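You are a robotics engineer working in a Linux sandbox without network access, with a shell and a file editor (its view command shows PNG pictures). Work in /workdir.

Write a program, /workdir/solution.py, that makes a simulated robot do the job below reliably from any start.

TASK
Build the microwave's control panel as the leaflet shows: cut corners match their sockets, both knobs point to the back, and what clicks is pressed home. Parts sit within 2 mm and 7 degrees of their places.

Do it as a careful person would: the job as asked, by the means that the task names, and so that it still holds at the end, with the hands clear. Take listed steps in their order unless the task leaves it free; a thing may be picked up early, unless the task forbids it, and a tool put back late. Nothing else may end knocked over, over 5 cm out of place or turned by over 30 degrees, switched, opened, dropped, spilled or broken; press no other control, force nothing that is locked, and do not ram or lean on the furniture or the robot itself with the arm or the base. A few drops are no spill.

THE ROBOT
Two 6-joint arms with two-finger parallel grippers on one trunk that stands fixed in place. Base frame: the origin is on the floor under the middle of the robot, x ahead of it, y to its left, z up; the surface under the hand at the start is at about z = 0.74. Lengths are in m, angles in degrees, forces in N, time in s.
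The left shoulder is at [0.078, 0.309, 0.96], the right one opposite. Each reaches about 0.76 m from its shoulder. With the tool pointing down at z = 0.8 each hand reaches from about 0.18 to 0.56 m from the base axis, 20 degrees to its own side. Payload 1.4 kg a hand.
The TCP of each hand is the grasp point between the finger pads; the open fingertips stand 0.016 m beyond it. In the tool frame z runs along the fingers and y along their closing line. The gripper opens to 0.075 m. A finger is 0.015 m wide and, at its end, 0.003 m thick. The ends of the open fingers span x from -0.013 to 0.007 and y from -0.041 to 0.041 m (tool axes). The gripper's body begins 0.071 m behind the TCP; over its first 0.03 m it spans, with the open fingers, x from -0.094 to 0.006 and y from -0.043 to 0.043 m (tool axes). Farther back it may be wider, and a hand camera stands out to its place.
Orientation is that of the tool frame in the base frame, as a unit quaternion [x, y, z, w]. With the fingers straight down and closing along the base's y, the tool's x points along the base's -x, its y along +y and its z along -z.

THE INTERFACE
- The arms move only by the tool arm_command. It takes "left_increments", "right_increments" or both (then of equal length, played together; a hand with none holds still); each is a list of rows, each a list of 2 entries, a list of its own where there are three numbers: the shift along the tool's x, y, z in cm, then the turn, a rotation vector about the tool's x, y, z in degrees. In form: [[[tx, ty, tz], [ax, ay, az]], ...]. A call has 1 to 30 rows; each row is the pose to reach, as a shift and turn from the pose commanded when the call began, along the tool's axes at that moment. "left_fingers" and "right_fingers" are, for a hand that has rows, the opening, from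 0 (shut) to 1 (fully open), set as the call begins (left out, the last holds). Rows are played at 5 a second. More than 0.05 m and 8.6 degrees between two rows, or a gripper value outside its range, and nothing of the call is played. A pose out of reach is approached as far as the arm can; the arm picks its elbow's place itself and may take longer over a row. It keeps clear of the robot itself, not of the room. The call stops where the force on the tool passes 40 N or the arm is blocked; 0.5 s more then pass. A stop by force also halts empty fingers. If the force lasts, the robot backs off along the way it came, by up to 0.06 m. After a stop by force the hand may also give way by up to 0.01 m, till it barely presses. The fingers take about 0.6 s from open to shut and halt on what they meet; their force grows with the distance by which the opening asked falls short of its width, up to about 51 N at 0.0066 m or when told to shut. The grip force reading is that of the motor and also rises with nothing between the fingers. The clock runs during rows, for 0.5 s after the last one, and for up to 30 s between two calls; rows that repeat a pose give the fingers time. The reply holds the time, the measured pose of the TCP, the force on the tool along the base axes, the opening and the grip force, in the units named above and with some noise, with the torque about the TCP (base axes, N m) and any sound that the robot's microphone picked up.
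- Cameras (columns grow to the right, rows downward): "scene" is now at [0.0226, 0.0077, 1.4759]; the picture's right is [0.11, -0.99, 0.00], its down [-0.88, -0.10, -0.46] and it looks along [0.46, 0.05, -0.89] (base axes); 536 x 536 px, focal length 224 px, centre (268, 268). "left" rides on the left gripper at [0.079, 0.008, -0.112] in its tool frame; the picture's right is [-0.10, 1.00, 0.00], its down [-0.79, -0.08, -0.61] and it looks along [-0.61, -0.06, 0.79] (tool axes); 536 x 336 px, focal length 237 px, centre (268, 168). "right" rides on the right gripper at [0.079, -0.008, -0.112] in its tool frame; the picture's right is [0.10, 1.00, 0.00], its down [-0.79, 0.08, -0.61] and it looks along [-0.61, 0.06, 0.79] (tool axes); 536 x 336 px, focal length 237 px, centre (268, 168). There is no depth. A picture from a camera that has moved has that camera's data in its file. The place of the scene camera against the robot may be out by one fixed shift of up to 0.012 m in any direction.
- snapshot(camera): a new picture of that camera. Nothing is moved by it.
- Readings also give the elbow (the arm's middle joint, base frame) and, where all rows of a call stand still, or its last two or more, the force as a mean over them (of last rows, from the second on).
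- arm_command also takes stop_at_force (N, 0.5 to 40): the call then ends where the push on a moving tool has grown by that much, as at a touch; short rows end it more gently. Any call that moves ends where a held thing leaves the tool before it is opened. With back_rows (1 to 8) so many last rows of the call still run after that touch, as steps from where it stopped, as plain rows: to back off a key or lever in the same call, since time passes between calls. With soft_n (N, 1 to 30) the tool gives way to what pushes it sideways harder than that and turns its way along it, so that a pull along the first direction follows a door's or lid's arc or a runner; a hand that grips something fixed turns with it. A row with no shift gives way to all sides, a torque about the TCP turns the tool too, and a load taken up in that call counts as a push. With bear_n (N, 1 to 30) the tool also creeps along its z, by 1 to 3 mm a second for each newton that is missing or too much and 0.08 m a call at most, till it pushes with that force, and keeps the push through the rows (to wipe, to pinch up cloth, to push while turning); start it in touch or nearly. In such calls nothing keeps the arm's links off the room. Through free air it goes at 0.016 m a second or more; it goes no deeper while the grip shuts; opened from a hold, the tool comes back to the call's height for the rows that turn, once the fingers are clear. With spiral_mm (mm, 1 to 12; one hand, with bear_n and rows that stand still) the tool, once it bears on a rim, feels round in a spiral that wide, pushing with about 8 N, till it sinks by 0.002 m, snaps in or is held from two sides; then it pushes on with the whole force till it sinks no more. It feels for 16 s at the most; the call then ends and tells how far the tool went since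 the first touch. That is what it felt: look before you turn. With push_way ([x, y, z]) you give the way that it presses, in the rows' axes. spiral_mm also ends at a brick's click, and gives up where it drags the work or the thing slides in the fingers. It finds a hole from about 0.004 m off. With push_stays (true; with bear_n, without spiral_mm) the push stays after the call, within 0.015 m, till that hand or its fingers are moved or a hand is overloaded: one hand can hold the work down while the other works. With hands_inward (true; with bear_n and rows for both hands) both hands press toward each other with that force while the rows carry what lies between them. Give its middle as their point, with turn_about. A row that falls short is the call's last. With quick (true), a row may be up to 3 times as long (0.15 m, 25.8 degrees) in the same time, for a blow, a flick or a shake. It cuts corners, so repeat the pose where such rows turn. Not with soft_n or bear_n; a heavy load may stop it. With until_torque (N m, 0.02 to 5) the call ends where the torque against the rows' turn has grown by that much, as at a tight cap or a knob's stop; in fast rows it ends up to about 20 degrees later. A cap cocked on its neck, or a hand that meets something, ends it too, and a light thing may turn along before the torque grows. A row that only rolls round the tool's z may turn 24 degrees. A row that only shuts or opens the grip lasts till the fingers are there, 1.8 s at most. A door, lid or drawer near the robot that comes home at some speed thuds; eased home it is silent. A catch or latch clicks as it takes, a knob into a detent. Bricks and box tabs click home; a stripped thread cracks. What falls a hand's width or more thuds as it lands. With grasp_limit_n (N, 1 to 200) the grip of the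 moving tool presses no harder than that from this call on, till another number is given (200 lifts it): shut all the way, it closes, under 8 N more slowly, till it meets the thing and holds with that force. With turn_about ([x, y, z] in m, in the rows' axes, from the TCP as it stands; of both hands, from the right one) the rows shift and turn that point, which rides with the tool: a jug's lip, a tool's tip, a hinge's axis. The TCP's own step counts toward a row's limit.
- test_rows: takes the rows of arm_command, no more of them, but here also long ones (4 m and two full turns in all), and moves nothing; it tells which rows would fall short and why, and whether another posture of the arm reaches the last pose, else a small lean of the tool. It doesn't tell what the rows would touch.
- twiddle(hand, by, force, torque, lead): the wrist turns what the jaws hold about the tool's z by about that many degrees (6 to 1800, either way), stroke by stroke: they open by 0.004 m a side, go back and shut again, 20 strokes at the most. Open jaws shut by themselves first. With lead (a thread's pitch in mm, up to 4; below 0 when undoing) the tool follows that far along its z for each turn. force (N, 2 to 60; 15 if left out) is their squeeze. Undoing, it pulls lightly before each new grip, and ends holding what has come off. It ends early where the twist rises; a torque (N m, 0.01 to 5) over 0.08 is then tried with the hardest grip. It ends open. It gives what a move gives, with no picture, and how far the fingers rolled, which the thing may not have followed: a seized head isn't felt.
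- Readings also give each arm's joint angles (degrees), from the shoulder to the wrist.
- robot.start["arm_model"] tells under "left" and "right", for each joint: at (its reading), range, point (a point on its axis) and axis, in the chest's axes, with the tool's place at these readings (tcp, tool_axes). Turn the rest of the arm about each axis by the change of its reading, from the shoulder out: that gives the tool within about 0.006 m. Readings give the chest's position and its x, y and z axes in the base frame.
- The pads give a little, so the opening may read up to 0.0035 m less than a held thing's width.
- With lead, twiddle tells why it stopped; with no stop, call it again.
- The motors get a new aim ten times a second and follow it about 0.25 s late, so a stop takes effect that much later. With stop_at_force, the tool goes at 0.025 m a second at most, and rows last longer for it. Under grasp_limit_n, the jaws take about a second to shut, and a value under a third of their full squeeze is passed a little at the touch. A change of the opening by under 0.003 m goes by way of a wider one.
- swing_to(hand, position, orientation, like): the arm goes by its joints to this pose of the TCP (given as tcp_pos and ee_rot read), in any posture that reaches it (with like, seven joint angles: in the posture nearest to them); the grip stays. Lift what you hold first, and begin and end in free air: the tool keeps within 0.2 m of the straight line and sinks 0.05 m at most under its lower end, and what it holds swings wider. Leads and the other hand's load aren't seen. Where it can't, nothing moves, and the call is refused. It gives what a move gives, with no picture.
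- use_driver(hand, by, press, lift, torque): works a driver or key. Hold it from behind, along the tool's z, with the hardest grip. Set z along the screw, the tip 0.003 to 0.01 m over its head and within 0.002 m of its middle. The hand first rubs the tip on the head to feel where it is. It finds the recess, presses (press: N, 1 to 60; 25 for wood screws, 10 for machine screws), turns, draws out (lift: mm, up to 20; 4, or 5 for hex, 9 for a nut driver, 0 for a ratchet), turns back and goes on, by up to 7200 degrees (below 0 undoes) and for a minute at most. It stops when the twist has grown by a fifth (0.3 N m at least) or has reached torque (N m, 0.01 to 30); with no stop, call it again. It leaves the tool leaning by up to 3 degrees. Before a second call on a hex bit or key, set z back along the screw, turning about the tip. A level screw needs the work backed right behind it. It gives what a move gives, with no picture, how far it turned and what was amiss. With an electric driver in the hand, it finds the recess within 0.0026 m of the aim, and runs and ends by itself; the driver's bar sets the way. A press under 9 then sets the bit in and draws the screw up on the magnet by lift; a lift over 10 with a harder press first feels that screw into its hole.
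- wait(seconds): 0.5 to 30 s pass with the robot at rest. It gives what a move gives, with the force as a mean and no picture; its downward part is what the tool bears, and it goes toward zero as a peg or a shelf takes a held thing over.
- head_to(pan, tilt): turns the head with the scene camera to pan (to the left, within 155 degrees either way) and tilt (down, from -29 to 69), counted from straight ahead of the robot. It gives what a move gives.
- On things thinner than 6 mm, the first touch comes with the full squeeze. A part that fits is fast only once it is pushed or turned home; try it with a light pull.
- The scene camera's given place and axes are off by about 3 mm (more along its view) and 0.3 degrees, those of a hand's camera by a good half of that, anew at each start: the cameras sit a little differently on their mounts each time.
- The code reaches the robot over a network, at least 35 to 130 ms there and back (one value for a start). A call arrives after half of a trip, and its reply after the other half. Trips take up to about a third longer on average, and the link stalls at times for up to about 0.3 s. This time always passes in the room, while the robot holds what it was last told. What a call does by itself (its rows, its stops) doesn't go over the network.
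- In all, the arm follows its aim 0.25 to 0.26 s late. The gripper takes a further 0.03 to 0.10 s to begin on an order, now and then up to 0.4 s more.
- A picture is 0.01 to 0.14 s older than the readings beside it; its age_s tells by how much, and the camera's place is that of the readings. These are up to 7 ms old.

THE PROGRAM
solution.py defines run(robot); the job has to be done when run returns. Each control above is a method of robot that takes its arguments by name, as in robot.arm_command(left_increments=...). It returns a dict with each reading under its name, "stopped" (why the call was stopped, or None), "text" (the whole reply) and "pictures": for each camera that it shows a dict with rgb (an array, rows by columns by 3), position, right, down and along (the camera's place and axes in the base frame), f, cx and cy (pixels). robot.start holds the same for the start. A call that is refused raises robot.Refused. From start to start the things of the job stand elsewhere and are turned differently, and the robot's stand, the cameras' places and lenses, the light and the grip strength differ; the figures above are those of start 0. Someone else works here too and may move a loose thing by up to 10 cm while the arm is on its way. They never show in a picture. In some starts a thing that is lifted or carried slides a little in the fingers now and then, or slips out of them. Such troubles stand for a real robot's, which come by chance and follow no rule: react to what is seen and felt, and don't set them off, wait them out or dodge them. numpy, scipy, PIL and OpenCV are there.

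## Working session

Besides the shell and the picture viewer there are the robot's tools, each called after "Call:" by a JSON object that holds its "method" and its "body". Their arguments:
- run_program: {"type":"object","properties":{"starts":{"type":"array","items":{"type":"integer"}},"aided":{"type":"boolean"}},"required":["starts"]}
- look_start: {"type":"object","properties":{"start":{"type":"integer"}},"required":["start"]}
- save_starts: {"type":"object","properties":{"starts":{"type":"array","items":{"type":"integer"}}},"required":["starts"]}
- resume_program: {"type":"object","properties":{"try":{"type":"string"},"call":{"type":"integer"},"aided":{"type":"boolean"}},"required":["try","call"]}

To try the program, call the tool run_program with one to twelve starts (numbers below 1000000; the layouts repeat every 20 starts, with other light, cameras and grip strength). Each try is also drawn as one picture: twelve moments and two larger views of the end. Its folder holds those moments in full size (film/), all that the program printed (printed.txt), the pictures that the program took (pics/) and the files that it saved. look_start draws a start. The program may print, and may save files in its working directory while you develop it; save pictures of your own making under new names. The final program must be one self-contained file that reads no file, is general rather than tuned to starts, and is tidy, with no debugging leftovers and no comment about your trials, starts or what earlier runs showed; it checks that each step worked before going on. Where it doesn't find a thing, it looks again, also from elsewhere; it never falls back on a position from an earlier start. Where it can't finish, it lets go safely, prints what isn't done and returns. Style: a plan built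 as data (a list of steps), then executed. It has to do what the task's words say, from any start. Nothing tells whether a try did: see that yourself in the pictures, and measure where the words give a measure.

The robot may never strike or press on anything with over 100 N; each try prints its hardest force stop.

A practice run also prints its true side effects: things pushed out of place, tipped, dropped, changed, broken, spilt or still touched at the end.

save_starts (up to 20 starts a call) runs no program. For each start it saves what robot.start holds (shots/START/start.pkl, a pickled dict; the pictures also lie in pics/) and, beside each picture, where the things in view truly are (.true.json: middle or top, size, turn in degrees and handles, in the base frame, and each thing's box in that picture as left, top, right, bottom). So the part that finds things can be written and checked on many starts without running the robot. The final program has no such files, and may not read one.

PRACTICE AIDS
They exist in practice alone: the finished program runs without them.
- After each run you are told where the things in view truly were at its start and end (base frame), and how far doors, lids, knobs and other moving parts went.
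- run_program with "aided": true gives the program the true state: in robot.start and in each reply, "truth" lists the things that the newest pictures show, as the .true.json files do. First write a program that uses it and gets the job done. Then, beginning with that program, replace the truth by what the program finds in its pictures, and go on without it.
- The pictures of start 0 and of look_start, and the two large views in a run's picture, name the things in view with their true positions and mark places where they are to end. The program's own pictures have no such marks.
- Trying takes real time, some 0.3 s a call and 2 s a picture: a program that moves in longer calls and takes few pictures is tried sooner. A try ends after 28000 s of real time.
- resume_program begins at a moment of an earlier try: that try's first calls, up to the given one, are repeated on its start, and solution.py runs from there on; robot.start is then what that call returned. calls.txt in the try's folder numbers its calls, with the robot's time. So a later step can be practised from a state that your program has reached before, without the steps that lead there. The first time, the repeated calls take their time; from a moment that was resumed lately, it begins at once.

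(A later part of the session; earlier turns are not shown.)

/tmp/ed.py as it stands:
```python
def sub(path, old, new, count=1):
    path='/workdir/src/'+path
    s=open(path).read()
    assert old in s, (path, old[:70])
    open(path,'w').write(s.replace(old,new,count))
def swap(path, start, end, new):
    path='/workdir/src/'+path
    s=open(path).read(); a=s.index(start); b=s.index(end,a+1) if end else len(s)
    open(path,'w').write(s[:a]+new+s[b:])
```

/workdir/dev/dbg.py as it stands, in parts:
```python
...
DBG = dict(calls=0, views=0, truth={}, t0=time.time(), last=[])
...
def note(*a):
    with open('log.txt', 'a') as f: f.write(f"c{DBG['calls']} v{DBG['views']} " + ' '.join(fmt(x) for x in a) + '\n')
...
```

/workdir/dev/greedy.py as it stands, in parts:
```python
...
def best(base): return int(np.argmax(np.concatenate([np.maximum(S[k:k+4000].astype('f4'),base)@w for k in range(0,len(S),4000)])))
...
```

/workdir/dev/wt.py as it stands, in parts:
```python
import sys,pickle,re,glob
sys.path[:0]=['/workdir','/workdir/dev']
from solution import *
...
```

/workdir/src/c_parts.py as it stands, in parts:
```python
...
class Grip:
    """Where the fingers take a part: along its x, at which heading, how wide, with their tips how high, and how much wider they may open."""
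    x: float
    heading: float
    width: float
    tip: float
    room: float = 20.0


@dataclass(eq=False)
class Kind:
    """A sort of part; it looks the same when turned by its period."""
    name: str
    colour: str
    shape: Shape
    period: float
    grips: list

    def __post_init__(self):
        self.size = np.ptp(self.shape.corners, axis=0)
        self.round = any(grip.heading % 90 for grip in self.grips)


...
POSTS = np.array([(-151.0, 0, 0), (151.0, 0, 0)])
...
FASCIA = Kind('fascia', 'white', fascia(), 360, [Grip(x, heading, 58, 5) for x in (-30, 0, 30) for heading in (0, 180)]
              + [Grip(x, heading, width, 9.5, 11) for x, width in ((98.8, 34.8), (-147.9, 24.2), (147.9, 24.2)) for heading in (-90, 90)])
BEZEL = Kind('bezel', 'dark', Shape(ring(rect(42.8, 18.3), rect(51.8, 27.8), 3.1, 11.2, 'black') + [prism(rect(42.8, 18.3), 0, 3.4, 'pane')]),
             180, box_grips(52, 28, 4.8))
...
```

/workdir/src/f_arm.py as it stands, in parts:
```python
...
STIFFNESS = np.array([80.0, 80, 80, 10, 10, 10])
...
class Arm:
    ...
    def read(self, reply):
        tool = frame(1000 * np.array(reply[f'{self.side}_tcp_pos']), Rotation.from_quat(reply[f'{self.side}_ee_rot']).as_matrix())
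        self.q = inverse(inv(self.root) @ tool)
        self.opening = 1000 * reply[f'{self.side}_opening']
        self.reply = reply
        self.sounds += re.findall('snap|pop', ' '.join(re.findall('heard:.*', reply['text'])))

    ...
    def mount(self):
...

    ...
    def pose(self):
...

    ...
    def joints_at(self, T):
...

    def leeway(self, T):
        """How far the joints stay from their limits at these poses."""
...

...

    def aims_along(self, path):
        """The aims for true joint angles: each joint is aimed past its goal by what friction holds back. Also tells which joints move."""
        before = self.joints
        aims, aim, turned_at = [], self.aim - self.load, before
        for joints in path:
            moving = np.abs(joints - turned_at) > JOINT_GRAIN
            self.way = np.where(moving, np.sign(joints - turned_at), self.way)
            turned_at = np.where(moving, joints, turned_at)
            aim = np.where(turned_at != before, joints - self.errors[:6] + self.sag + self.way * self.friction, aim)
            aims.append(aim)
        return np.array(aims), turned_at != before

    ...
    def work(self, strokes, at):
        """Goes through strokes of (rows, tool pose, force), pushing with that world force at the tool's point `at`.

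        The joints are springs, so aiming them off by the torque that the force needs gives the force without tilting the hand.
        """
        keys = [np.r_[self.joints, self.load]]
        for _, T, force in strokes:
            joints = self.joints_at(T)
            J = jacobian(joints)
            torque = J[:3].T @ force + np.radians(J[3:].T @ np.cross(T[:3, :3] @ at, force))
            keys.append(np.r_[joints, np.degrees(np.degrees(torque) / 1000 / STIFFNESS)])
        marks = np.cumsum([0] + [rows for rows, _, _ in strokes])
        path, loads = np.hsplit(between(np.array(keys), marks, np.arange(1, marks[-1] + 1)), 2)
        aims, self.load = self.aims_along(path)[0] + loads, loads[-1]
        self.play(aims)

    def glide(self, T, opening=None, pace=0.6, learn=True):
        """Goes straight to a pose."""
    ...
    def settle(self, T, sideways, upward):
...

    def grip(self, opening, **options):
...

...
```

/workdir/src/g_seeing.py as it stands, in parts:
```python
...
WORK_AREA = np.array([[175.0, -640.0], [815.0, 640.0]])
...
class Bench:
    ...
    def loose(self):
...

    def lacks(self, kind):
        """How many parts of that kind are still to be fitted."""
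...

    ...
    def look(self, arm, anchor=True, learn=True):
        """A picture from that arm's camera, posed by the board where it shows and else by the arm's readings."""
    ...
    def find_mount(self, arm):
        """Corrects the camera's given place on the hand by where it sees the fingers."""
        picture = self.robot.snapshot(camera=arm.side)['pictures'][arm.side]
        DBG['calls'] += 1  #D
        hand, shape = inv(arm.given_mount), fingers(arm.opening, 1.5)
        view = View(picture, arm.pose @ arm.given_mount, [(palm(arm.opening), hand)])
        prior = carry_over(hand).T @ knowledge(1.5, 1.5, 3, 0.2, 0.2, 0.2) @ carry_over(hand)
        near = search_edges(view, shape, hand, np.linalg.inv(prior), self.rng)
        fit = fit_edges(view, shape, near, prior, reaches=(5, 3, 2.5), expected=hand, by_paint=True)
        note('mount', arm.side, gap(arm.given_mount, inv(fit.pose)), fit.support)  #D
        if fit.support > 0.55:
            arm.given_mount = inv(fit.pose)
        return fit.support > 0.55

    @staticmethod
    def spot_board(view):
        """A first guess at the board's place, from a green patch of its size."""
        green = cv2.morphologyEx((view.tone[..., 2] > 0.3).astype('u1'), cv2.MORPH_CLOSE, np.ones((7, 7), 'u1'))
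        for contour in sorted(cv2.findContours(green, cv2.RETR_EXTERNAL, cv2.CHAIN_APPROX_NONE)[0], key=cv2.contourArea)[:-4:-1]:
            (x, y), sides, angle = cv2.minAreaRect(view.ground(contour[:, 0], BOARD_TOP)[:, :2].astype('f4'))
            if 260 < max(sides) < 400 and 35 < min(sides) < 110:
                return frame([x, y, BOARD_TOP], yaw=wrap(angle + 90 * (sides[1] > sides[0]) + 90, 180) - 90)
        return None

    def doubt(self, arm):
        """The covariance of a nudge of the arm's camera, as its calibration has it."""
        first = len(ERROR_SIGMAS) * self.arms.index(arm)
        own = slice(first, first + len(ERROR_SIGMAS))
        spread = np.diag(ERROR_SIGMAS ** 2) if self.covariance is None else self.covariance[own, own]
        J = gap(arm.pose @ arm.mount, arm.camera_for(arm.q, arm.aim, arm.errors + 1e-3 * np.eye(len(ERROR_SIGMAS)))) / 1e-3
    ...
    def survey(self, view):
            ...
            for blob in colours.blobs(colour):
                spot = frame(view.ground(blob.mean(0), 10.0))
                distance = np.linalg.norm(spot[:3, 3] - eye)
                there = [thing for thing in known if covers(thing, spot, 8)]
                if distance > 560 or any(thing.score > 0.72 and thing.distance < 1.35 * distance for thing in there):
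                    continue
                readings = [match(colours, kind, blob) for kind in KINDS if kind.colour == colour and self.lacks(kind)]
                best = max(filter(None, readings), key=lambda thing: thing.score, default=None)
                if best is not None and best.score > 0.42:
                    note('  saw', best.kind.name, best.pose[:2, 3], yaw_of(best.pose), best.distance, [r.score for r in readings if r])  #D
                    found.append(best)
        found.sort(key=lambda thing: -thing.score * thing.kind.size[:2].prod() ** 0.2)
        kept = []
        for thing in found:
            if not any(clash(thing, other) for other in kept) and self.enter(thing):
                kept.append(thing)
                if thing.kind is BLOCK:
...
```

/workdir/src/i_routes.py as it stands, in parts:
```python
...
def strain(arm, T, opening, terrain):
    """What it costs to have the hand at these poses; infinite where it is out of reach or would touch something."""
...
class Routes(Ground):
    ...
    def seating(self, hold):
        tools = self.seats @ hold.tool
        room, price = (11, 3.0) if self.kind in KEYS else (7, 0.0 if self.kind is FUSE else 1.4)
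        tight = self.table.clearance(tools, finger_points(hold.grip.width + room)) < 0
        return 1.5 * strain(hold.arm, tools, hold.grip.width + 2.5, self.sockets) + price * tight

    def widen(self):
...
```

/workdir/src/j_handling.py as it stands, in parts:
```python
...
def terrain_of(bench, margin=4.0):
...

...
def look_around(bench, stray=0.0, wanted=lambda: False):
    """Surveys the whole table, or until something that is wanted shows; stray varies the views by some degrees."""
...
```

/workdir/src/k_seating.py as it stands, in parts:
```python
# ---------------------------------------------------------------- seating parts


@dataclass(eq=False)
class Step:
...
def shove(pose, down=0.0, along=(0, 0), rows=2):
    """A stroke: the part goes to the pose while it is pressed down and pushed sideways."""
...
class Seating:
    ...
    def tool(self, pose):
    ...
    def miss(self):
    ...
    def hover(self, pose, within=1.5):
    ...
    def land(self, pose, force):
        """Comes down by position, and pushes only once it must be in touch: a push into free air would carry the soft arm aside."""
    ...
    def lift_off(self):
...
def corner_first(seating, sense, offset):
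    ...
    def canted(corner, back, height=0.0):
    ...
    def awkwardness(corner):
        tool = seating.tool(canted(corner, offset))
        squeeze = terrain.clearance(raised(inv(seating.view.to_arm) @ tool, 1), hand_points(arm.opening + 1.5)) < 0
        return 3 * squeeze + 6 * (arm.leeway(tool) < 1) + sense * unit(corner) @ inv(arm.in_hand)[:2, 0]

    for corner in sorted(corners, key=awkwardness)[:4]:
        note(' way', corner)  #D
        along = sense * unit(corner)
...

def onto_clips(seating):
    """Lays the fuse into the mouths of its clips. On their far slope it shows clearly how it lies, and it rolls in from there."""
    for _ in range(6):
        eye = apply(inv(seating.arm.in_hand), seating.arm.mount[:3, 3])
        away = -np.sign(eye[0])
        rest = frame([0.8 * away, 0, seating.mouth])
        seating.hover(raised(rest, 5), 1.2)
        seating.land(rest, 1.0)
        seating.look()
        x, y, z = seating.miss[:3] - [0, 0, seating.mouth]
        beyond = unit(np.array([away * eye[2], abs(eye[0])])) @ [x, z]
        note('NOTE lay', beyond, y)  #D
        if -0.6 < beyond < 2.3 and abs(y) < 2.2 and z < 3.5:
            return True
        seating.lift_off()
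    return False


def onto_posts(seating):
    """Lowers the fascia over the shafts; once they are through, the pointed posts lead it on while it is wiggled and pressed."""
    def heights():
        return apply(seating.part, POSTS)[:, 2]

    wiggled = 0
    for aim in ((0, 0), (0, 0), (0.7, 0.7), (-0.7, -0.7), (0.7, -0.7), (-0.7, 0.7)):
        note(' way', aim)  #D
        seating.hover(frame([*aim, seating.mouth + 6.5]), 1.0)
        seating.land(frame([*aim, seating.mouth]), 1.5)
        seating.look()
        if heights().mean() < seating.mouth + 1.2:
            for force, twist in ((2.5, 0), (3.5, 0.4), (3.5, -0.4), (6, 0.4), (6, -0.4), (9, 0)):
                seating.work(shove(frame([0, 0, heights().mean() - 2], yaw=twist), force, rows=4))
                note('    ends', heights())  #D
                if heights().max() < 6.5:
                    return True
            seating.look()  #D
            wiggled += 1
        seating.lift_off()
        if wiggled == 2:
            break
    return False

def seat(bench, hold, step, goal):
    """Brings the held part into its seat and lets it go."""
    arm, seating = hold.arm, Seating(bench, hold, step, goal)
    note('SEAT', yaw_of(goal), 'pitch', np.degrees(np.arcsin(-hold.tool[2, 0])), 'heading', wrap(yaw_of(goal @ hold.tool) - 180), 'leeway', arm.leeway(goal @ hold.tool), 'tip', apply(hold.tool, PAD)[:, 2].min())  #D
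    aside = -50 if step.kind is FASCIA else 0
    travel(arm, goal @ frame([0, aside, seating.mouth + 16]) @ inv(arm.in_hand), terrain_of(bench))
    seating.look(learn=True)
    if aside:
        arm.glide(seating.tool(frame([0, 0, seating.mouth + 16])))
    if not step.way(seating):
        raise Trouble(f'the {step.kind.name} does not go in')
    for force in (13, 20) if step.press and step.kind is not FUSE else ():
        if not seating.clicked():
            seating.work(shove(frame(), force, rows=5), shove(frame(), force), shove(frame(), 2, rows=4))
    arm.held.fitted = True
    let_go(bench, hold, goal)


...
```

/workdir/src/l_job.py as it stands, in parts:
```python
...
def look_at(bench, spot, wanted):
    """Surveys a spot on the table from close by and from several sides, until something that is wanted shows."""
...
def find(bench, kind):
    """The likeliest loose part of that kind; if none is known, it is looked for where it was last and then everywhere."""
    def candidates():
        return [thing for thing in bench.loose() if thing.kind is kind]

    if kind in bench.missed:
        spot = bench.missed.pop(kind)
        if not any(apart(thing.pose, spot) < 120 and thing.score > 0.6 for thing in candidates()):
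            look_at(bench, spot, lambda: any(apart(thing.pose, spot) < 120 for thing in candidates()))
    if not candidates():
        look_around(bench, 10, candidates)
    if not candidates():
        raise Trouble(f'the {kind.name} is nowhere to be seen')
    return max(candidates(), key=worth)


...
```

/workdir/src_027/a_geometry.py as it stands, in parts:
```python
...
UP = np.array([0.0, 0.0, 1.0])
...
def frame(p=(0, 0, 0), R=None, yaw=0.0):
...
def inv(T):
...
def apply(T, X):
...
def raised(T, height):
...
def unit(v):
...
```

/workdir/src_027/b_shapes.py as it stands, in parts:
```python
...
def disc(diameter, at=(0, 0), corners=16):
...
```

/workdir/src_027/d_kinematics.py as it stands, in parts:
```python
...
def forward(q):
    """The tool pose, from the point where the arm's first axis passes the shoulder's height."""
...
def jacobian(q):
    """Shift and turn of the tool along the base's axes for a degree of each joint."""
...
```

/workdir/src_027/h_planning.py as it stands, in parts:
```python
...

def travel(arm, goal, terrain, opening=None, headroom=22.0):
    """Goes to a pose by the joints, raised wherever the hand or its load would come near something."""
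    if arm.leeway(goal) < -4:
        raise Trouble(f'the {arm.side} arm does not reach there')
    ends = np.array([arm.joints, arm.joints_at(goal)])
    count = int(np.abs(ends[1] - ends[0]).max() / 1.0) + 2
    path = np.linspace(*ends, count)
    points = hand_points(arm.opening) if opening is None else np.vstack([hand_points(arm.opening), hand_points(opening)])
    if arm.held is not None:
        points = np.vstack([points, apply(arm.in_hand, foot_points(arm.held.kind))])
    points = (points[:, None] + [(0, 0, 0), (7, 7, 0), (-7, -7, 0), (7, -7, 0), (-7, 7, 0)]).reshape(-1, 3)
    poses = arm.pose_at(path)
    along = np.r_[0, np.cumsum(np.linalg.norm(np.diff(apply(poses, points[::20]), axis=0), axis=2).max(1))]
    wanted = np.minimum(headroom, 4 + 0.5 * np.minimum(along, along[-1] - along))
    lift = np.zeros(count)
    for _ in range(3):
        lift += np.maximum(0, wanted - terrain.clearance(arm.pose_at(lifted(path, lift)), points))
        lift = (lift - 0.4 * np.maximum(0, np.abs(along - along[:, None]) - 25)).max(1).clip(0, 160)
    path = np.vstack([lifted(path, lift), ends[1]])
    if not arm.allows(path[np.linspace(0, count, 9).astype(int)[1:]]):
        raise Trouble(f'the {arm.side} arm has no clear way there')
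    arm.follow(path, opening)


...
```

View /tmp/z1.png

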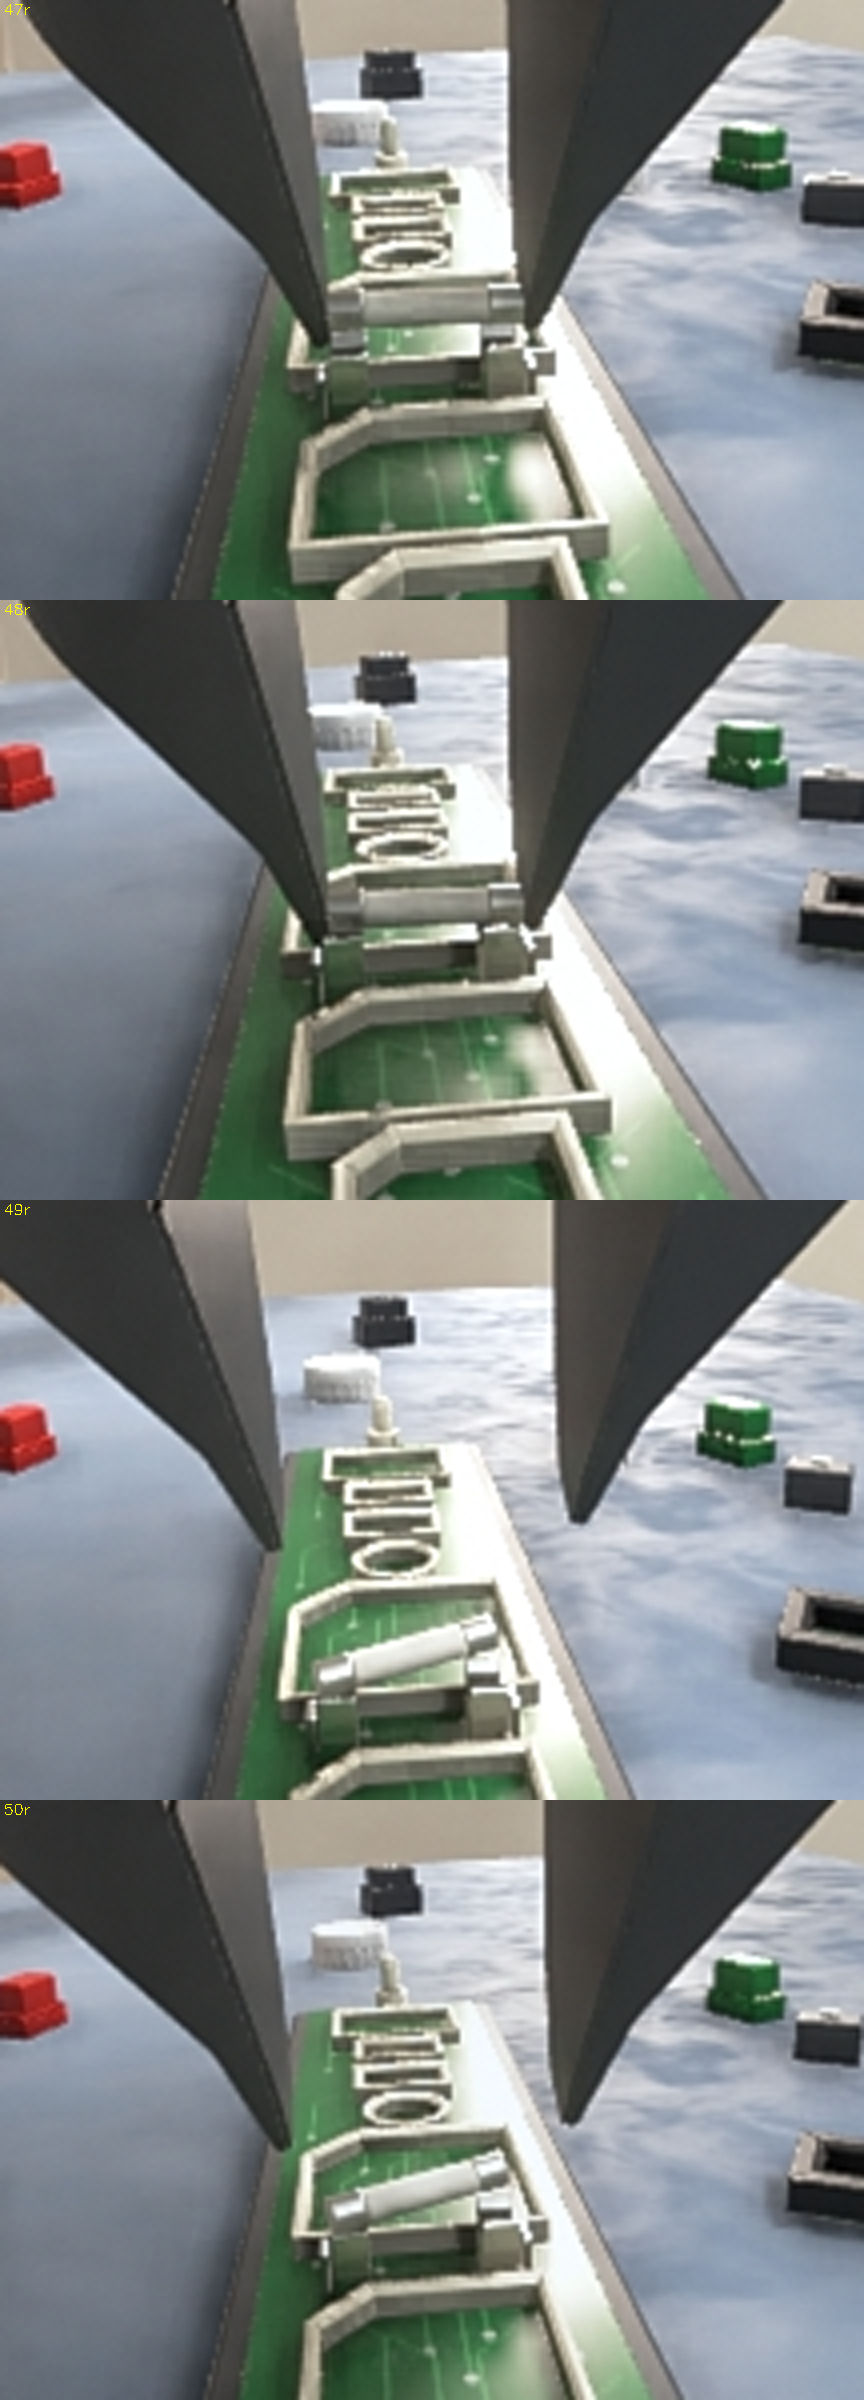

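```bash
cd /workdir; cp -r src src_028; cat > /tmp/e1.py <<'E'
import sys; sys.path.insert(0,'/workdir/dev')
from ed import *
sub('c_parts.py','''with their tips how high, and how much wider they may open."""''','''with their tips how high, and how much wider they may open.

    Some grips only serve to move the part on the table.
    """''')
sub('c_parts.py','''    room: float = 20.0
''','''    room: float = 20.0
    seats: bool = True
''')
sub('c_parts.py','Grip(x, heading, width, 9.5, 11) for','Grip(x, heading, width, 9.5, 11, False) for')
sub('c_parts.py',"for heading in (-90, 90)])\nBEZEL","for heading in (-90, 90)], 1.2)\nBEZEL")
sub('c_parts.py','''"""A sort of part; it looks the same when turned by its period."""''','''"""A sort of part; it looks the same when turned by its period. Its weight is given in N where it bends the arm."""''')
sub('c_parts.py','''    grips: list

''','''    grips: list
    weight: float = 0.0

''')
sub('i_routes.py','''        return 1.5 * strain(hold.arm, tools, hold.grip.width + 2.5, self.sockets) + price * tight
''','''        return 1.5 * strain(hold.arm, tools, hold.grip.width + 2.5, self.sockets) + price * tight + (0 if hold.grip.seats else np.inf)
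''')
sub('f_arm.py','''    def aims_along(self, path):''','''    @staticmethod
    def pushing(joints, force, at):
        """The joints are springs, so aiming them off by the torque that a force at the tool's point needs gives it without tilting the hand."""
        J = jacobian(joints)
        torque = J[:3].T @ force + np.radians(J[3:].T @ np.cross(forward(joints)[:3, :3] @ at, force))
        return np.degrees(np.degrees(torque) / 1000 / STIFFNESS)

    def aims_along(self, path):''')
sub('f_arm.py','''            aim = np.where(turned_at != before, joints - self.errors[:6] + self.sag + self.way * self.friction, aim)
''','''            bearing = 0 if self.held is None else self.pushing(joints, self.held.kind.weight * UP, self.in_hand[:3, 3])
            aim = np.where(turned_at != before, joints - self.errors[:6] + self.sag + bearing + self.way * self.friction, aim)
''')
swap('f_arm.py','''        """Goes through strokes of''','''        marks = np.cumsum([0] + [rows''','''        """Goes through strokes of (rows, tool pose, force), pushing with that world force at the tool's point `at`."""
        keys = [np.r_[self.joints, self.load]] + [np.r_[self.joints_at(T), self.pushing(self.joints_at(T), force, at)] for _, T, force in strokes]
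''')
sub('h_planning.py','headroom=22.0','headroom=26.0')
sub('h_planning.py','4 + 0.5 * np.minimum(along','13 + 0.5 * np.minimum(along')
sub('g_seeing.py','''                if best is not None and best.score > 0.42:''','''                if best is not None and best.score > 0.42 and (np.abs(best.pose[:2, 3] - WORK_AREA.mean(0)) < np.ptp(WORK_AREA, axis=0) / 2 - 8).all():''')
sub('l_job.py','''    if not candidates():
        look_around(bench, 10, candidates)
''','''    for thing in sorted(bench.loose(), key=worth):
        if not candidates() and sum(other.kind is thing.kind for other in bench.loose()) > bench.lacks(thing.kind):
            thing.score = min(thing.score, 0.3)
            look_at(bench, thing.pose, candidates)
    if not candidates():
        look_around(bench, 10, candidates)
''')
sub('l_job.py','''if none is known, it is looked for where it was last and then everywhere."""''','''if none is known, it is looked for where it was last, among surplus sightings, and everywhere."""''')
sub('k_seating.py','''    aside = -50 if step.kind is FASCIA else 0
    travel(arm, goal @ frame([0, aside, seating.mouth + 16]) @ inv(arm.in_hand), terrain_of(bench))
    seating.look(learn=True)
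    if aside:
        arm.glide(seating.tool(frame([0, 0, seating.mouth + 16])))
''','''    travel(arm, goal @ frame(BESIDE_BOARD if step.kind is FASCIA else [0, 0, seating.mouth + 16]) @ inv(arm.in_hand), terrain_of(bench))
    seating.look(learn=True)
''')
sub('k_seating.py','''# ---------------------------------------------------------------- seating parts
''','''# ---------------------------------------------------------------- seating parts

BESIDE_BOARD = np.array([0, -65, 48.0])
''')
swap('k_seating.py','def onto_clips','def seat(bench','''def onto_clips(seating):
    """Lays the fuse on the far slope of its clips' mouths, where it shows clearly how it lies, and draws it down into them."""
    eye = apply(inv(seating.arm.in_hand), seating.arm.mount[:3, 3])
    away = np.array([-np.sign(eye[0]), 0.0])

    def beyond():
        seating.look()
        x, y, z = seating.miss[:3] - [0, 0, seating.mouth]
        note('NOTE lay', unit(np.array([away[0] * eye[2], abs(eye[0])])) @ [x, z], x, y, z)  #D
        return unit(np.array([away[0] * eye[2], abs(eye[0])])) @ [x, z] if abs(y) < 2.2 and z < 3.5 else np.inf

    for _ in range(6):
        rest = frame([*(0.7 * away), seating.mouth])
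        seating.hover(raised(rest, 5), 1.2)
        seating.land(rest, 1.5)
        off, first = beyond(), seating.miss[:2] @ away
        for push in (0.8, 1.6, 2.4):
            if 0.7 < off < 3.2:
                sunk = frame([0, 0, seating.mouth - 2])
                seating.work(shove(sunk, 2.5, -push * away, 3), shove(sunk, 2.5, -push * away), shove(sunk, 2.5))
                off = beyond()
        if -0.7 < off <= 0.9 and first - seating.miss[:2] @ away < 4:
            return True
        seating.lift_off()
    return False


def onto_posts(seating):
    """Lowers the fascia over the shafts; once they are through, the pointed posts lead it on while it is wiggled and pressed."""
    def heights():
        return apply(seating.part, POSTS)[:, 2]

    seating.arm.glide(seating.tool(frame(BESIDE_BOARD * UP)))
    seating.arm.settle(seating.tool(frame([0, 0, 32])), 2, 3)
    wiggled = 0
    for aim in ((0, 0), (0, 0), *disc(2.2, corners=4), *disc(3.4, corners=6)):
        note(' way', aim)  #D
        seating.hover(frame([*aim, seating.mouth + 9]), 1.0)
        seating.land(frame([*aim, seating.mouth + 1]), 1.0)
        seating.look()
        if heights().mean() < seating.mouth + 1.2:
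            for force, twist in ((2.5, 0), (3.5, 0.4), (3.5, -0.4), (6, 0.4), (6, -0.4), (9, 0)):
                seating.work(shove(frame([0, 0, heights().mean() - 2], yaw=twist), force, rows=4))
                note('    ends', heights())  #D
                if heights().max() < 6.5:
                    return True
            seating.look()  #D
            wiggled += 1
        seating.lift_off()
        if wiggled == 2:
            break
    return False


''')
sub('k_seating.py','''        return 3 * squeeze + 6 * (arm.leeway(tool) < 1) + sense * unit(corner) @ inv(arm.in_hand)[:2, 0]

    for corner in sorted(corners, key=awkwardness)[:4]:
''','''        return 3 * squeeze + sense * unit(corner) @ inv(arm.in_hand)[:2, 0]

    corners = [corner for corner in corners if arm.leeway(seating.tool(canted(corner, offset, 6))) > 0]
    for corner in 2 * sorted(corners, key=awkwardness)[:2] if len(corners) < 4 else sorted(corners, key=awkwardness)[:4]:
''')
sub('k_seating.py','''    for corner in 2 * sorted(corners, key=awkwardness)[:2] if len(corners) < 4 else sorted(corners, key=awkwardness)[:4]:
''','''    for corner in (4 * sorted(corners, key=awkwardness))[:4]:
''')
E
python3 /tmp/e1.py; cat dev/ed.py
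python3 - <<'E'
import re
p='/workdir/dev/dbg.py'; s=open(p).read()
s=s.replace("""    DBG['calls'] += 1
    odd = gist""","""    DBG['calls'] += 1
    if DBG['calls'] > DBG.get('budget', 1300): raise RuntimeError('budget')
    odd = gist""")
open(p,'w').write(s)
E
./build.sh dev/x_full.py; ls runs/028_start1/ck* runs/028_start3/ck* runs/028_start6/ck* runs/028_start7/ck* | xargs -n1 basename | tr '\n' ' '; sed -n 655,675p runs/028_start1/calls.txt | cut -c1-120
```

```text
def sub(path, old, new, count=1):
    path='/workdir/src/'+path
    s=open(path).read()
    assert old in s, (path, old[:70])
    open(path,'w').write(s.replace(old,new,count))
def swap(path, start, end, new):
    path='/workdir/src/'+path
    s=open(path).read(); a=s.index(start); b=s.index(end,a+1) if end else len(s)
    open(path,'w').write(s[:a]+new+s[b:])
ck0132.pk ck0182.pk ck0209.pk ck0239.pk ck0272.pk ck0332.pk ck0387.pk ck0436.pk ck0489.pk ck0536.pk ck0591.pk ck0643.pk ck0132.pk ck0179.pk ck0212.pk ck0277.pk ck0307.pk ck0372.pk ck0404.pk ck0437.pk ck0463.pk ck0503.pk ck0532.pk ck0642.pk ck0132.pk ck0182.pk ck0208.pk ck0239.pk ck0265.pk ck0318.pk ck0347.pk ck0374.pk ck0412.pk ck0445.pk ck0473.pk ck0505.pk ck0135.pk ck0189.pk ck0216.pk ck0268.pk ck0320.pk ck0352.pk ck0381.pk ck0414.pk ck0442.pk ck0475.pk ck0513.pk ck0552.pk 655 842.2 s snapshot
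656 842.5 s test_rows
657 842.6 s test_rows
658 847.1 s arm_command
659 847.2 s snapshot
660 847.9 s test_rows
661 847.9 s test_rows
662 852.9 s arm_command
663 853.0 s snapshot
664 853.3 s test_rows
665 853.3 s test_rows
666 857.7 s arm_command
667 857.7 s snapshot
668 858.8 s snapshot
669 859.4 s snapshot
670 860.3 s test_rows
671 865.8 s arm_command
672 865.9 s test_rows
673 866.0 s test_rows
674 869.3 s arm_command
675 869.4 s snapshot
```

Call:
{"method": "run_program", "body": {"starts": [0,2,4,5,8,10,11,12], "aided": true}}

```text
start 0: the program ran to its end; ended at 1204 s after 938 calls; force stops 0; side effects: none; picture: runs/029_start0/film.png
truly, at the start (base frame, m): power selector middle [0.571, 0.163, 0.758], turned -176.0 degrees; clockwork timer middle [0.347, 0.347, 0.758], turned -66.0 degrees; stop keycap middle [0.683, 0.011, 0.751], turned 75.0 degrees; start keycap middle [0.553, -0.163, 0.751], turned 163.0 degrees; door plunger middle [0.375, -0.255, 0.756], turned -137.0 degrees; display module middle [0.496, 0.216, 0.749], turned -107.0 degrees; relay middle [0.37, 0.099, 0.748], turned -9.0 degrees; buzzer middle [0.342, 0.18, 0.747], turned -49.0 degrees; line fuse middle [0.502, 0.342, 0.755], turned -62.0 degrees; microswitch middle [0.383, -0.164, 0.748], turned -18.0 degrees; fascia middle [0.618, -0.048, 0.748], turned -90.0 degrees; display bezel middle [0.754, -0.238, 0.746], turned -159.0 degrees; small knob middle [0.278, -0.018, 0.749], turned -98.0 degrees; large knob middle [0.547, -0.353, 0.749], turned -42.0 degrees; grooved block middle [0.502, 0.342, 0.747], turned -62.0 degrees
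truly, at the end (base frame, m): power selector middle [0.505, 0.024, 0.774], turned -90.0 degrees; clockwork timer middle [0.505, -0.034, 0.774], turned -90.0 degrees; stop keycap middle [0.505, -0.094, 0.777], turned 90.0 degrees; start keycap middle [0.505, -0.118, 0.777], turned -90.0 degrees; door plunger middle [0.505, -0.146, 0.772], turned -90.0 degrees; display module middle [0.505, 0.094, 0.765], turned -90.0 degrees; relay middle [0.505, 0.054, 0.765], turned -90.0 degrees; line fuse middle [0.505, -0.002, 0.765], turned -89.0 degrees; fascia middle [0.624, -0.101, 0.748], turned -93.0 degrees; display bezel middle [0.754, -0.238, 0.746], turned -159.0 degrees; small knob middle [0.278, -0.018, 0.749], turned -98.0 degrees; large knob middle [0.547, -0.353, 0.749], turned -42.0 degrees; leaflet middle [0.829, 0.028, 0.873], turned -86.0 degrees; grooved block middle [0.502, 0.342, 0.747], turned -62.0 degrees
CRASH Trouble('the fascia could not be fitted')
11 done; cpu 84 real 1377

start 2: the program ran to its end; ended at 1034 s after 756 calls; force stops 0; side effects: none; picture: runs/029_start2/film.png
truly, at the start (base frame, m): power selector middle [0.297, 0.167, 0.758], turned 12.0 degrees; clockwork timer middle [0.411, 0.229, 0.758], turned 58.0 degrees; stop keycap middle [0.377, -0.269, 0.751], turned -53.0 degrees; start keycap middle [0.415, 0.025, 0.751], turned 166.0 degrees; door plunger middle [0.37, -0.063, 0.756], turned 32.0 degrees; display module middle [0.402, 0.104, 0.749], turned -37.0 degrees; relay middle [0.558, 0.412, 0.748], turned 81.0 degrees; buzzer middle [0.507, 0.426, 0.747], turned 16.0 degrees; line fuse middle [0.323, 0.266, 0.755], turned -89.0 degrees; microswitch middle [0.399, 0.172, 0.748], turned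 -67.0 degrees; microswitch middle [0.367, -0.188, 0.748], turned 90.0 degrees; fascia middle [0.621, 0.063, 0.748], turned 109.0 degrees; display bezel middle [0.334, -0.374, 0.746], turned -95.0 degrees; small knob middle [0.571, -0.238, 0.749], turned 119.0 degrees; large knob middle [0.421, -0.147, 0.749], turned -10.0 degrees; grooved block middle [0.323, 0.266, 0.747], turned -89.0 degrees
truly, at the end (base frame, m): power selector middle [0.505, 0.074, 0.774], turned -90.0 degrees; clockwork timer middle [0.505, 0.016, 0.774], turned -90.0 degrees; stop keycap middle [0.505, -0.044, 0.777], turned 90.0 degrees; start keycap middle [0.505, -0.068, 0.777], turned -90.0 degrees; door plunger middle [0.505, -0.096, 0.772], turned 90.0 degrees; display module middle [0.505, 0.144, 0.765], turned -89.0 degrees; fascia middle [0.505, 0.03, 0.772], turned -90.0 degrees; display bezel middle [0.505, 0.144, 0.783], turned -90.0 degrees; small knob middle [0.505, 0.074, 0.79], turned -89.0 degrees; large knob middle [0.505, 0.016, 0.79], turned -92.0 degrees; grooved block middle [0.323, 0.266, 0.747], turned -89.0 degrees
15 done; cpu 61 real 1197

start 4: the program ran to its end; ended at 1058 s after 809 calls; force stops 0; side effects: none; picture: runs/029_start4/film.png
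truly, at the start (base frame, m): power selector middle [0.586, 0.086, 0.758], turned 175.0 degrees; clockwork timer middle [0.484, 0.159, 0.758], turned -168.0 degrees; stop keycap middle [0.361, -0.302, 0.751], turned -20.0 degrees; start keycap middle [0.388, -0.225, 0.751], turned -125.0 degrees; door plunger middle [0.597, -0.453, 0.756], turned -49.0 degrees; display module middle [0.571, 0.236, 0.749], turned 45.0 degrees; relay middle [0.347, 0.018, 0.748], turned -96.0 degrees; buzzer middle [0.569, 0.358, 0.747], turned 25.0 degrees; line fuse middle [0.411, 0.185, 0.755], turned -66.0 degrees; microswitch middle [0.487, -0.336, 0.748], turned 76.0 degrees; microswitch middle [0.361, -0.151, 0.748], turned -27.0 degrees; fascia middle [0.618, -0.12, 0.748], turned -94.0 degrees; display bezel middle [0.583, -0.377, 0.746], turned 121.0 degrees; small knob middle [0.467, -0.455, 0.749], turned 102.0 degrees; large knob middle [0.412, -0.012, 0.749], turned -95.0 degrees; grooved block middle [0.411, 0.185, 0.747], turned -66.0 degrees
truly, at the end (base frame, m): power selector middle [0.505, -0.026, 0.774], turned -90.0 degrees; clockwork timer middle [0.505, -0.084, 0.774], turned -90.0 degrees; stop keycap middle [0.505, -0.144, 0.777], turned 90.0 degrees; start keycap middle [0.505, -0.168, 0.777], turned -90.0 degrees; door plunger middle [0.505, -0.196, 0.772], turned 90.0 degrees; display module middle [0.505, 0.044, 0.765], turned -89.0 degrees; relay middle [0.505, 0.004, 0.765], turned -90.0 degrees; buzzer middle [0.505, -0.12, 0.763], turned -51.0 degrees; line fuse middle [0.505, -0.052, 0.767], turned -91.0 degrees; fascia middle [0.505, -0.07, 0.772], turned -90.0 degrees; display bezel middle [0.505, 0.044, 0.783], turned 90.0 degrees;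 small knob middle [0.505, -0.026, 0.79], turned -93.0 degrees; large knob middle [0.505, -0.084, 0.79], turned -90.0 degrees; grooved block middle [0.411, 0.185, 0.747], turned -66.0 degrees
15 done; cpu 67 real 1250

start 5: the program ran to its end; ended at 1073 s after 822 calls; force stops 0; side effects: none; picture: runs/029_start5/film.png
truly, at the start (base frame, m): power selector middle [0.48, 0.428, 0.758], turned -166.0 degrees; clockwork timer middle [0.592, 0.364, 0.758], turned 51.0 degrees; stop keycap middle [0.699, -0.183, 0.751], turned -22.0 degrees; start keycap middle [0.42, -0.146, 0.751], turned 23.0 degrees; door plunger middle [0.546, -0.408, 0.756], turned 108.0 degrees; display module middle [0.463, 0.137, 0.749], turned -173.0 degrees; relay middle [0.28, 0.28, 0.748], turned -125.0 degrees; buzzer middle [0.482, 0.226, 0.747], turned 80.0 degrees; line fuse middle [0.523, 0.317, 0.755], turned -114.0 degrees; microswitch middle [0.381, 0.217, 0.748], turned 62.0 degrees; microswitch middle [0.414, -0.091, 0.748], turned 59.0 degrees; fascia middle [0.67, 0.12, 0.748], turned 101.0 degrees; display bezel middle [0.444, 0.012, 0.746], turned 150.0 degrees; small knob middle [0.474, -0.152, 0.749], turned 52.0 degrees; large knob middle [0.571, -0.275, 0.749], turned 84.0 degrees; grooved block middle [0.523, 0.317, 0.747], turned -114.0 degrees
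truly, at the end (base frame, m): clockwork timer middle [0.555, 0.016, 0.774], turned -90.0 degrees; stop keycap middle [0.555, -0.044, 0.777], turned 90.0 degrees; start keycap middle [0.555, -0.068, 0.777], turned 89.0 degrees; door plunger middle [0.555, -0.096, 0.772], turned -90.0 degrees; fascia middle [0.555, 0.03, 0.772], turned -90.0 degrees; display bezel middle [0.555, 0.144, 0.783], turned -90.0 degrees; small knob middle [0.555, 0.074, 0.79], turned -91.0 degrees; large knob middle [0.555, 0.016, 0.79], turned -92.0 degrees; grooved block middle [0.523, 0.317, 0.747], turned -114.0 degrees
15 done; cpu 73 real 1253

start 8: the program ran to its end; ended at 972 s after 760 calls; force stops 0; side effects: none; picture: runs/029_start8/film.png
truly, at the start (base frame, m): power selector middle [0.707, 0.332, 0.758], turned -17.0 degrees; clockwork timer middle [0.609, 0.339, 0.758], turned 127.0 degrees; stop keycap middle [0.284, -0.025, 0.751], turned 147.0 degrees; start keycap middle [0.629, -0.237, 0.751], turned -106.0 degrees; door plunger middle [0.359, -0.164, 0.756], turned -154.0 degrees; display module middle [0.264, 0.116, 0.749], turned -126.0 degrees; relay middle [0.626, 0.195, 0.748], turned -3.0 degrees; buzzer middle [0.324, 0.355, 0.747], turned 5.0 degrees; line fuse middle [0.341, 0.294, 0.755], turned -93.0 degrees; microswitch middle [0.451, -0.132, 0.748], turned -38.0 degrees; microswitch middle [0.405, 0.186, 0.748], turned 43.0 degrees; fascia middle [0.631, -0.041, 0.748], turned 105.0 degrees; display bezel middle [0.354, 0.01, 0.746], turned -92.0 degrees; small knob middle [0.442, -0.357, 0.749], turned -75.0 degrees; large knob middle [0.475, -0.228, 0.749], turned -170.0 degrees; grooved block middle [0.341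, 0.294, 0.747], turned -93.0 degrees
truly, at the end (base frame, m): power selector middle [0.505, 0.124, 0.774], turned -90.0 degrees; clockwork timer middle [0.505, 0.066, 0.774], turned -90.0 degrees; stop keycap middle [0.505, 0.006, 0.777], turned 90.0 degrees; door plunger middle [0.505, -0.046, 0.772], turned -90.0 degrees; display module middle [0.505, 0.194, 0.765], turned -89.0 degrees; fascia middle [0.505, 0.08, 0.772], turned -90.0 degrees; display bezel middle [0.505, 0.194, 0.783], turned -90.0 degrees; small knob middle [0.505, 0.124, 0.79], turned -89.0 degrees; large knob middle [0.505, 0.066, 0.79], turned -92.0 degrees; grooved block middle [0.341, 0.294, 0.747], turned -93.0 degrees
15 done; cpu 67 real 1156

start 10: the program ran to its end; ended at 1073 s after 819 calls; force stops 0; side effects: none; picture: runs/029_start10/film.png
truly, at the start (base frame, m): power selector middle [0.472, 0.392, 0.758], turned 90.0 degrees; clockwork timer middle [0.603, 0.246, 0.758], turned -158.0 degrees; stop keycap middle [0.704, -0.157, 0.751], turned 142.0 degrees; start keycap middle [0.429, -0.456, 0.751], turned 124.0 degrees; door plunger middle [0.478, -0.391, 0.756], turned -8.0 degrees; display module middle [0.636, 0.136, 0.749], turned 78.0 degrees; relay middle [0.394, 0.039, 0.748], turned 63.0 degrees; buzzer middle [0.309, 0.21, 0.747], turned 110.0 degrees; line fuse middle [0.383, 0.239, 0.755], turned -99.0 degrees; microswitch middle [0.372, -0.119, 0.748], turned 149.0 degrees; microswitch middle [0.228, -0.146, 0.748], turned -42.0 degrees; fascia middle [0.63, -0.078, 0.748], turned -90.0 degrees; display bezel middle [0.308, -0.343, 0.746], turned 6.0 degrees; small knob middle [0.512, -0.28, 0.749], turned -62.0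 degrees; large knob middle [0.435, -0.282, 0.749], turned -48.0 degrees; grooved block middle [0.383, 0.239, 0.747], turned -99.0 degrees
truly, at the end (base frame, m): power selector middle [0.505, 0.024, 0.774], turned -90.0 degrees; clockwork timer middle [0.505, -0.034, 0.774], turned -90.0 degrees; stop keycap middle [0.505, -0.094, 0.777], turned -90.0 degrees; start keycap middle [0.505, -0.118, 0.777], turned -91.0 degrees; door plunger middle [0.505, -0.146, 0.772], turned 90.0 degrees; display module middle [0.505, 0.094, 0.765], turned -89.0 degrees; relay middle [0.505, 0.054, 0.765], turned -90.0 degrees; buzzer middle [0.505, -0.07, 0.763], turned 20.0 degrees; line fuse middle [0.505, -0.002, 0.765], turned -90.0 degrees; microswitch middle [0.505, -0.094, 0.764], turned -90.0 degrees; microswitch middle [0.505, -0.118, 0.764], turned 89.0 degrees; fascia middle [0.505, -0.02, 0.772], turned -90.0 degrees; display bezel middle [0.505, 0.094, 0.783], turned 90.0 degrees; small knob middle [0.505, 0.024, 0.79], turned -90.0 degrees; large knob middle [0.505, -0.034, 0.79], turned -90.0 degrees
15 done; cpu 63 real 1257

start 11: the program ran to its end; ended at 1004 s after 781 calls; force stops 0; side effects: none; picture: runs/029_start11/film.png
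truly, at the start (base frame, m): power selector middle [0.418, 0.16, 0.758], turned 35.0 degrees; clockwork timer middle [0.664, 0.129, 0.758], turned -178.0 degrees; stop keycap middle [0.51, -0.255, 0.751], turned -148.0 degrees; start keycap middle [0.464, -0.276, 0.751], turned -113.0 degrees; door plunger middle [0.517, -0.458, 0.756], turned 142.0 degrees; display module middle [0.658, 0.225, 0.749], turned 119.0 degrees; relay middle [0.328, -0.032, 0.748], turned -11.0 degrees; buzzer middle [0.378, 0.017, 0.747], turned -175.0 degrees; line fuse middle [0.553, 0.317, 0.755], turned -78.0 degrees; microswitch middle [0.431, -0.318, 0.748], turned -149.0 degrees; microswitch middle [0.573, -0.262, 0.748], turned -149.0 degrees; fascia middle [0.628, -0.07, 0.748], turned 73.0 degrees; display bezel middle [0.287, -0.136, 0.746], turned -117.0 degrees; small knob middle [0.395, -0.115, 0.749], turned 30.0 degrees; large knob middle [0.319, -0.242, 0.749], turned 178.0 degrees; grooved block middle [0.553, 0.317, 0.747], turned -78.0 degrees
truly, at the end (base frame, m): power selector middle [0.505, 0.024, 0.774], turned -90.0 degrees; clockwork timer middle [0.505, -0.034, 0.774], turned -90.0 degrees; stop keycap middle [0.505, -0.094, 0.777], turned -90.0 degrees; start keycap middle [0.505, -0.118, 0.777], turned -90.0 degrees; display module middle [0.505, 0.094, 0.765], turned -89.0 degrees; fascia middle [0.505, -0.02, 0.772], turned -90.0 degrees; display bezel middle [0.505, 0.094, 0.783], turned -91.0 degrees; small knob middle [0.505, 0.024, 0.79], turned -89.0 degrees; large knob middle [0.505, -0.034, 0.79], turned -90.0 degrees
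15 done; cpu 63 real 1172

start 12: the program ran to its end; ended at 897 s after 711 calls; force stops 0; side effects: none; picture: runs/029_start12/film.png
truly, at the start (base frame, m): power selector middle [0.653, 0.36, 0.758], turned -29.0 degrees; clockwork timer middle [0.65, 0.296, 0.758], turned -98.0 degrees; stop keycap middle [0.405, -0.279, 0.751], turned -68.0 degrees; start keycap middle [0.548, -0.208, 0.751], turned -116.0 degrees; door plunger middle [0.28, -0.031, 0.756], turned 99.0 degrees; display module middle [0.36, 0.419, 0.749], turned 68.0 degrees; relay middle [0.464, 0.5, 0.748], turned 169.0 degrees; buzzer middle [0.6, 0.418, 0.747], turned 170.0 degrees; line fuse middle [0.369, 0.348, 0.755], turned -75.0 degrees; microswitch middle [0.318, 0.15, 0.748], turned 78.0 degrees; microswitch middle [0.26, 0.025, 0.748], turned -102.0 degrees; fascia middle [0.624, 0.06, 0.748], turned -78.0 degrees; display bezel middle [0.385, 0.15, 0.746], turned -171.0 degrees; small knob middle [0.334, -0.082, 0.749], turned -130.0 degrees; large knob middle [0.605, -0.168, 0.749], turned -13.0 degrees; grooved block middle [0.369, 0.348, 0.747], turned -75.0 degrees
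truly, at the end (base frame, m): clockwork timer middle [0.505, 0.066, 0.774], turned -90.0 degrees; door plunger middle [0.505, -0.046, 0.772], turned 90.0 degrees; fascia middle [0.505, 0.08, 0.772], turned -90.0 degrees; display bezel middle [0.505, 0.194, 0.783], turned 91.0 degrees; small knob middle [0.505, 0.124, 0.79], turned -90.0 degrees; large knob middle [0.505, 0.066, 0.79], turned -92.0 degrees; grooved block middle [0.369, 0.348, 0.747], turned -75.0 degrees
15 done; cpu 63 real 1071
```

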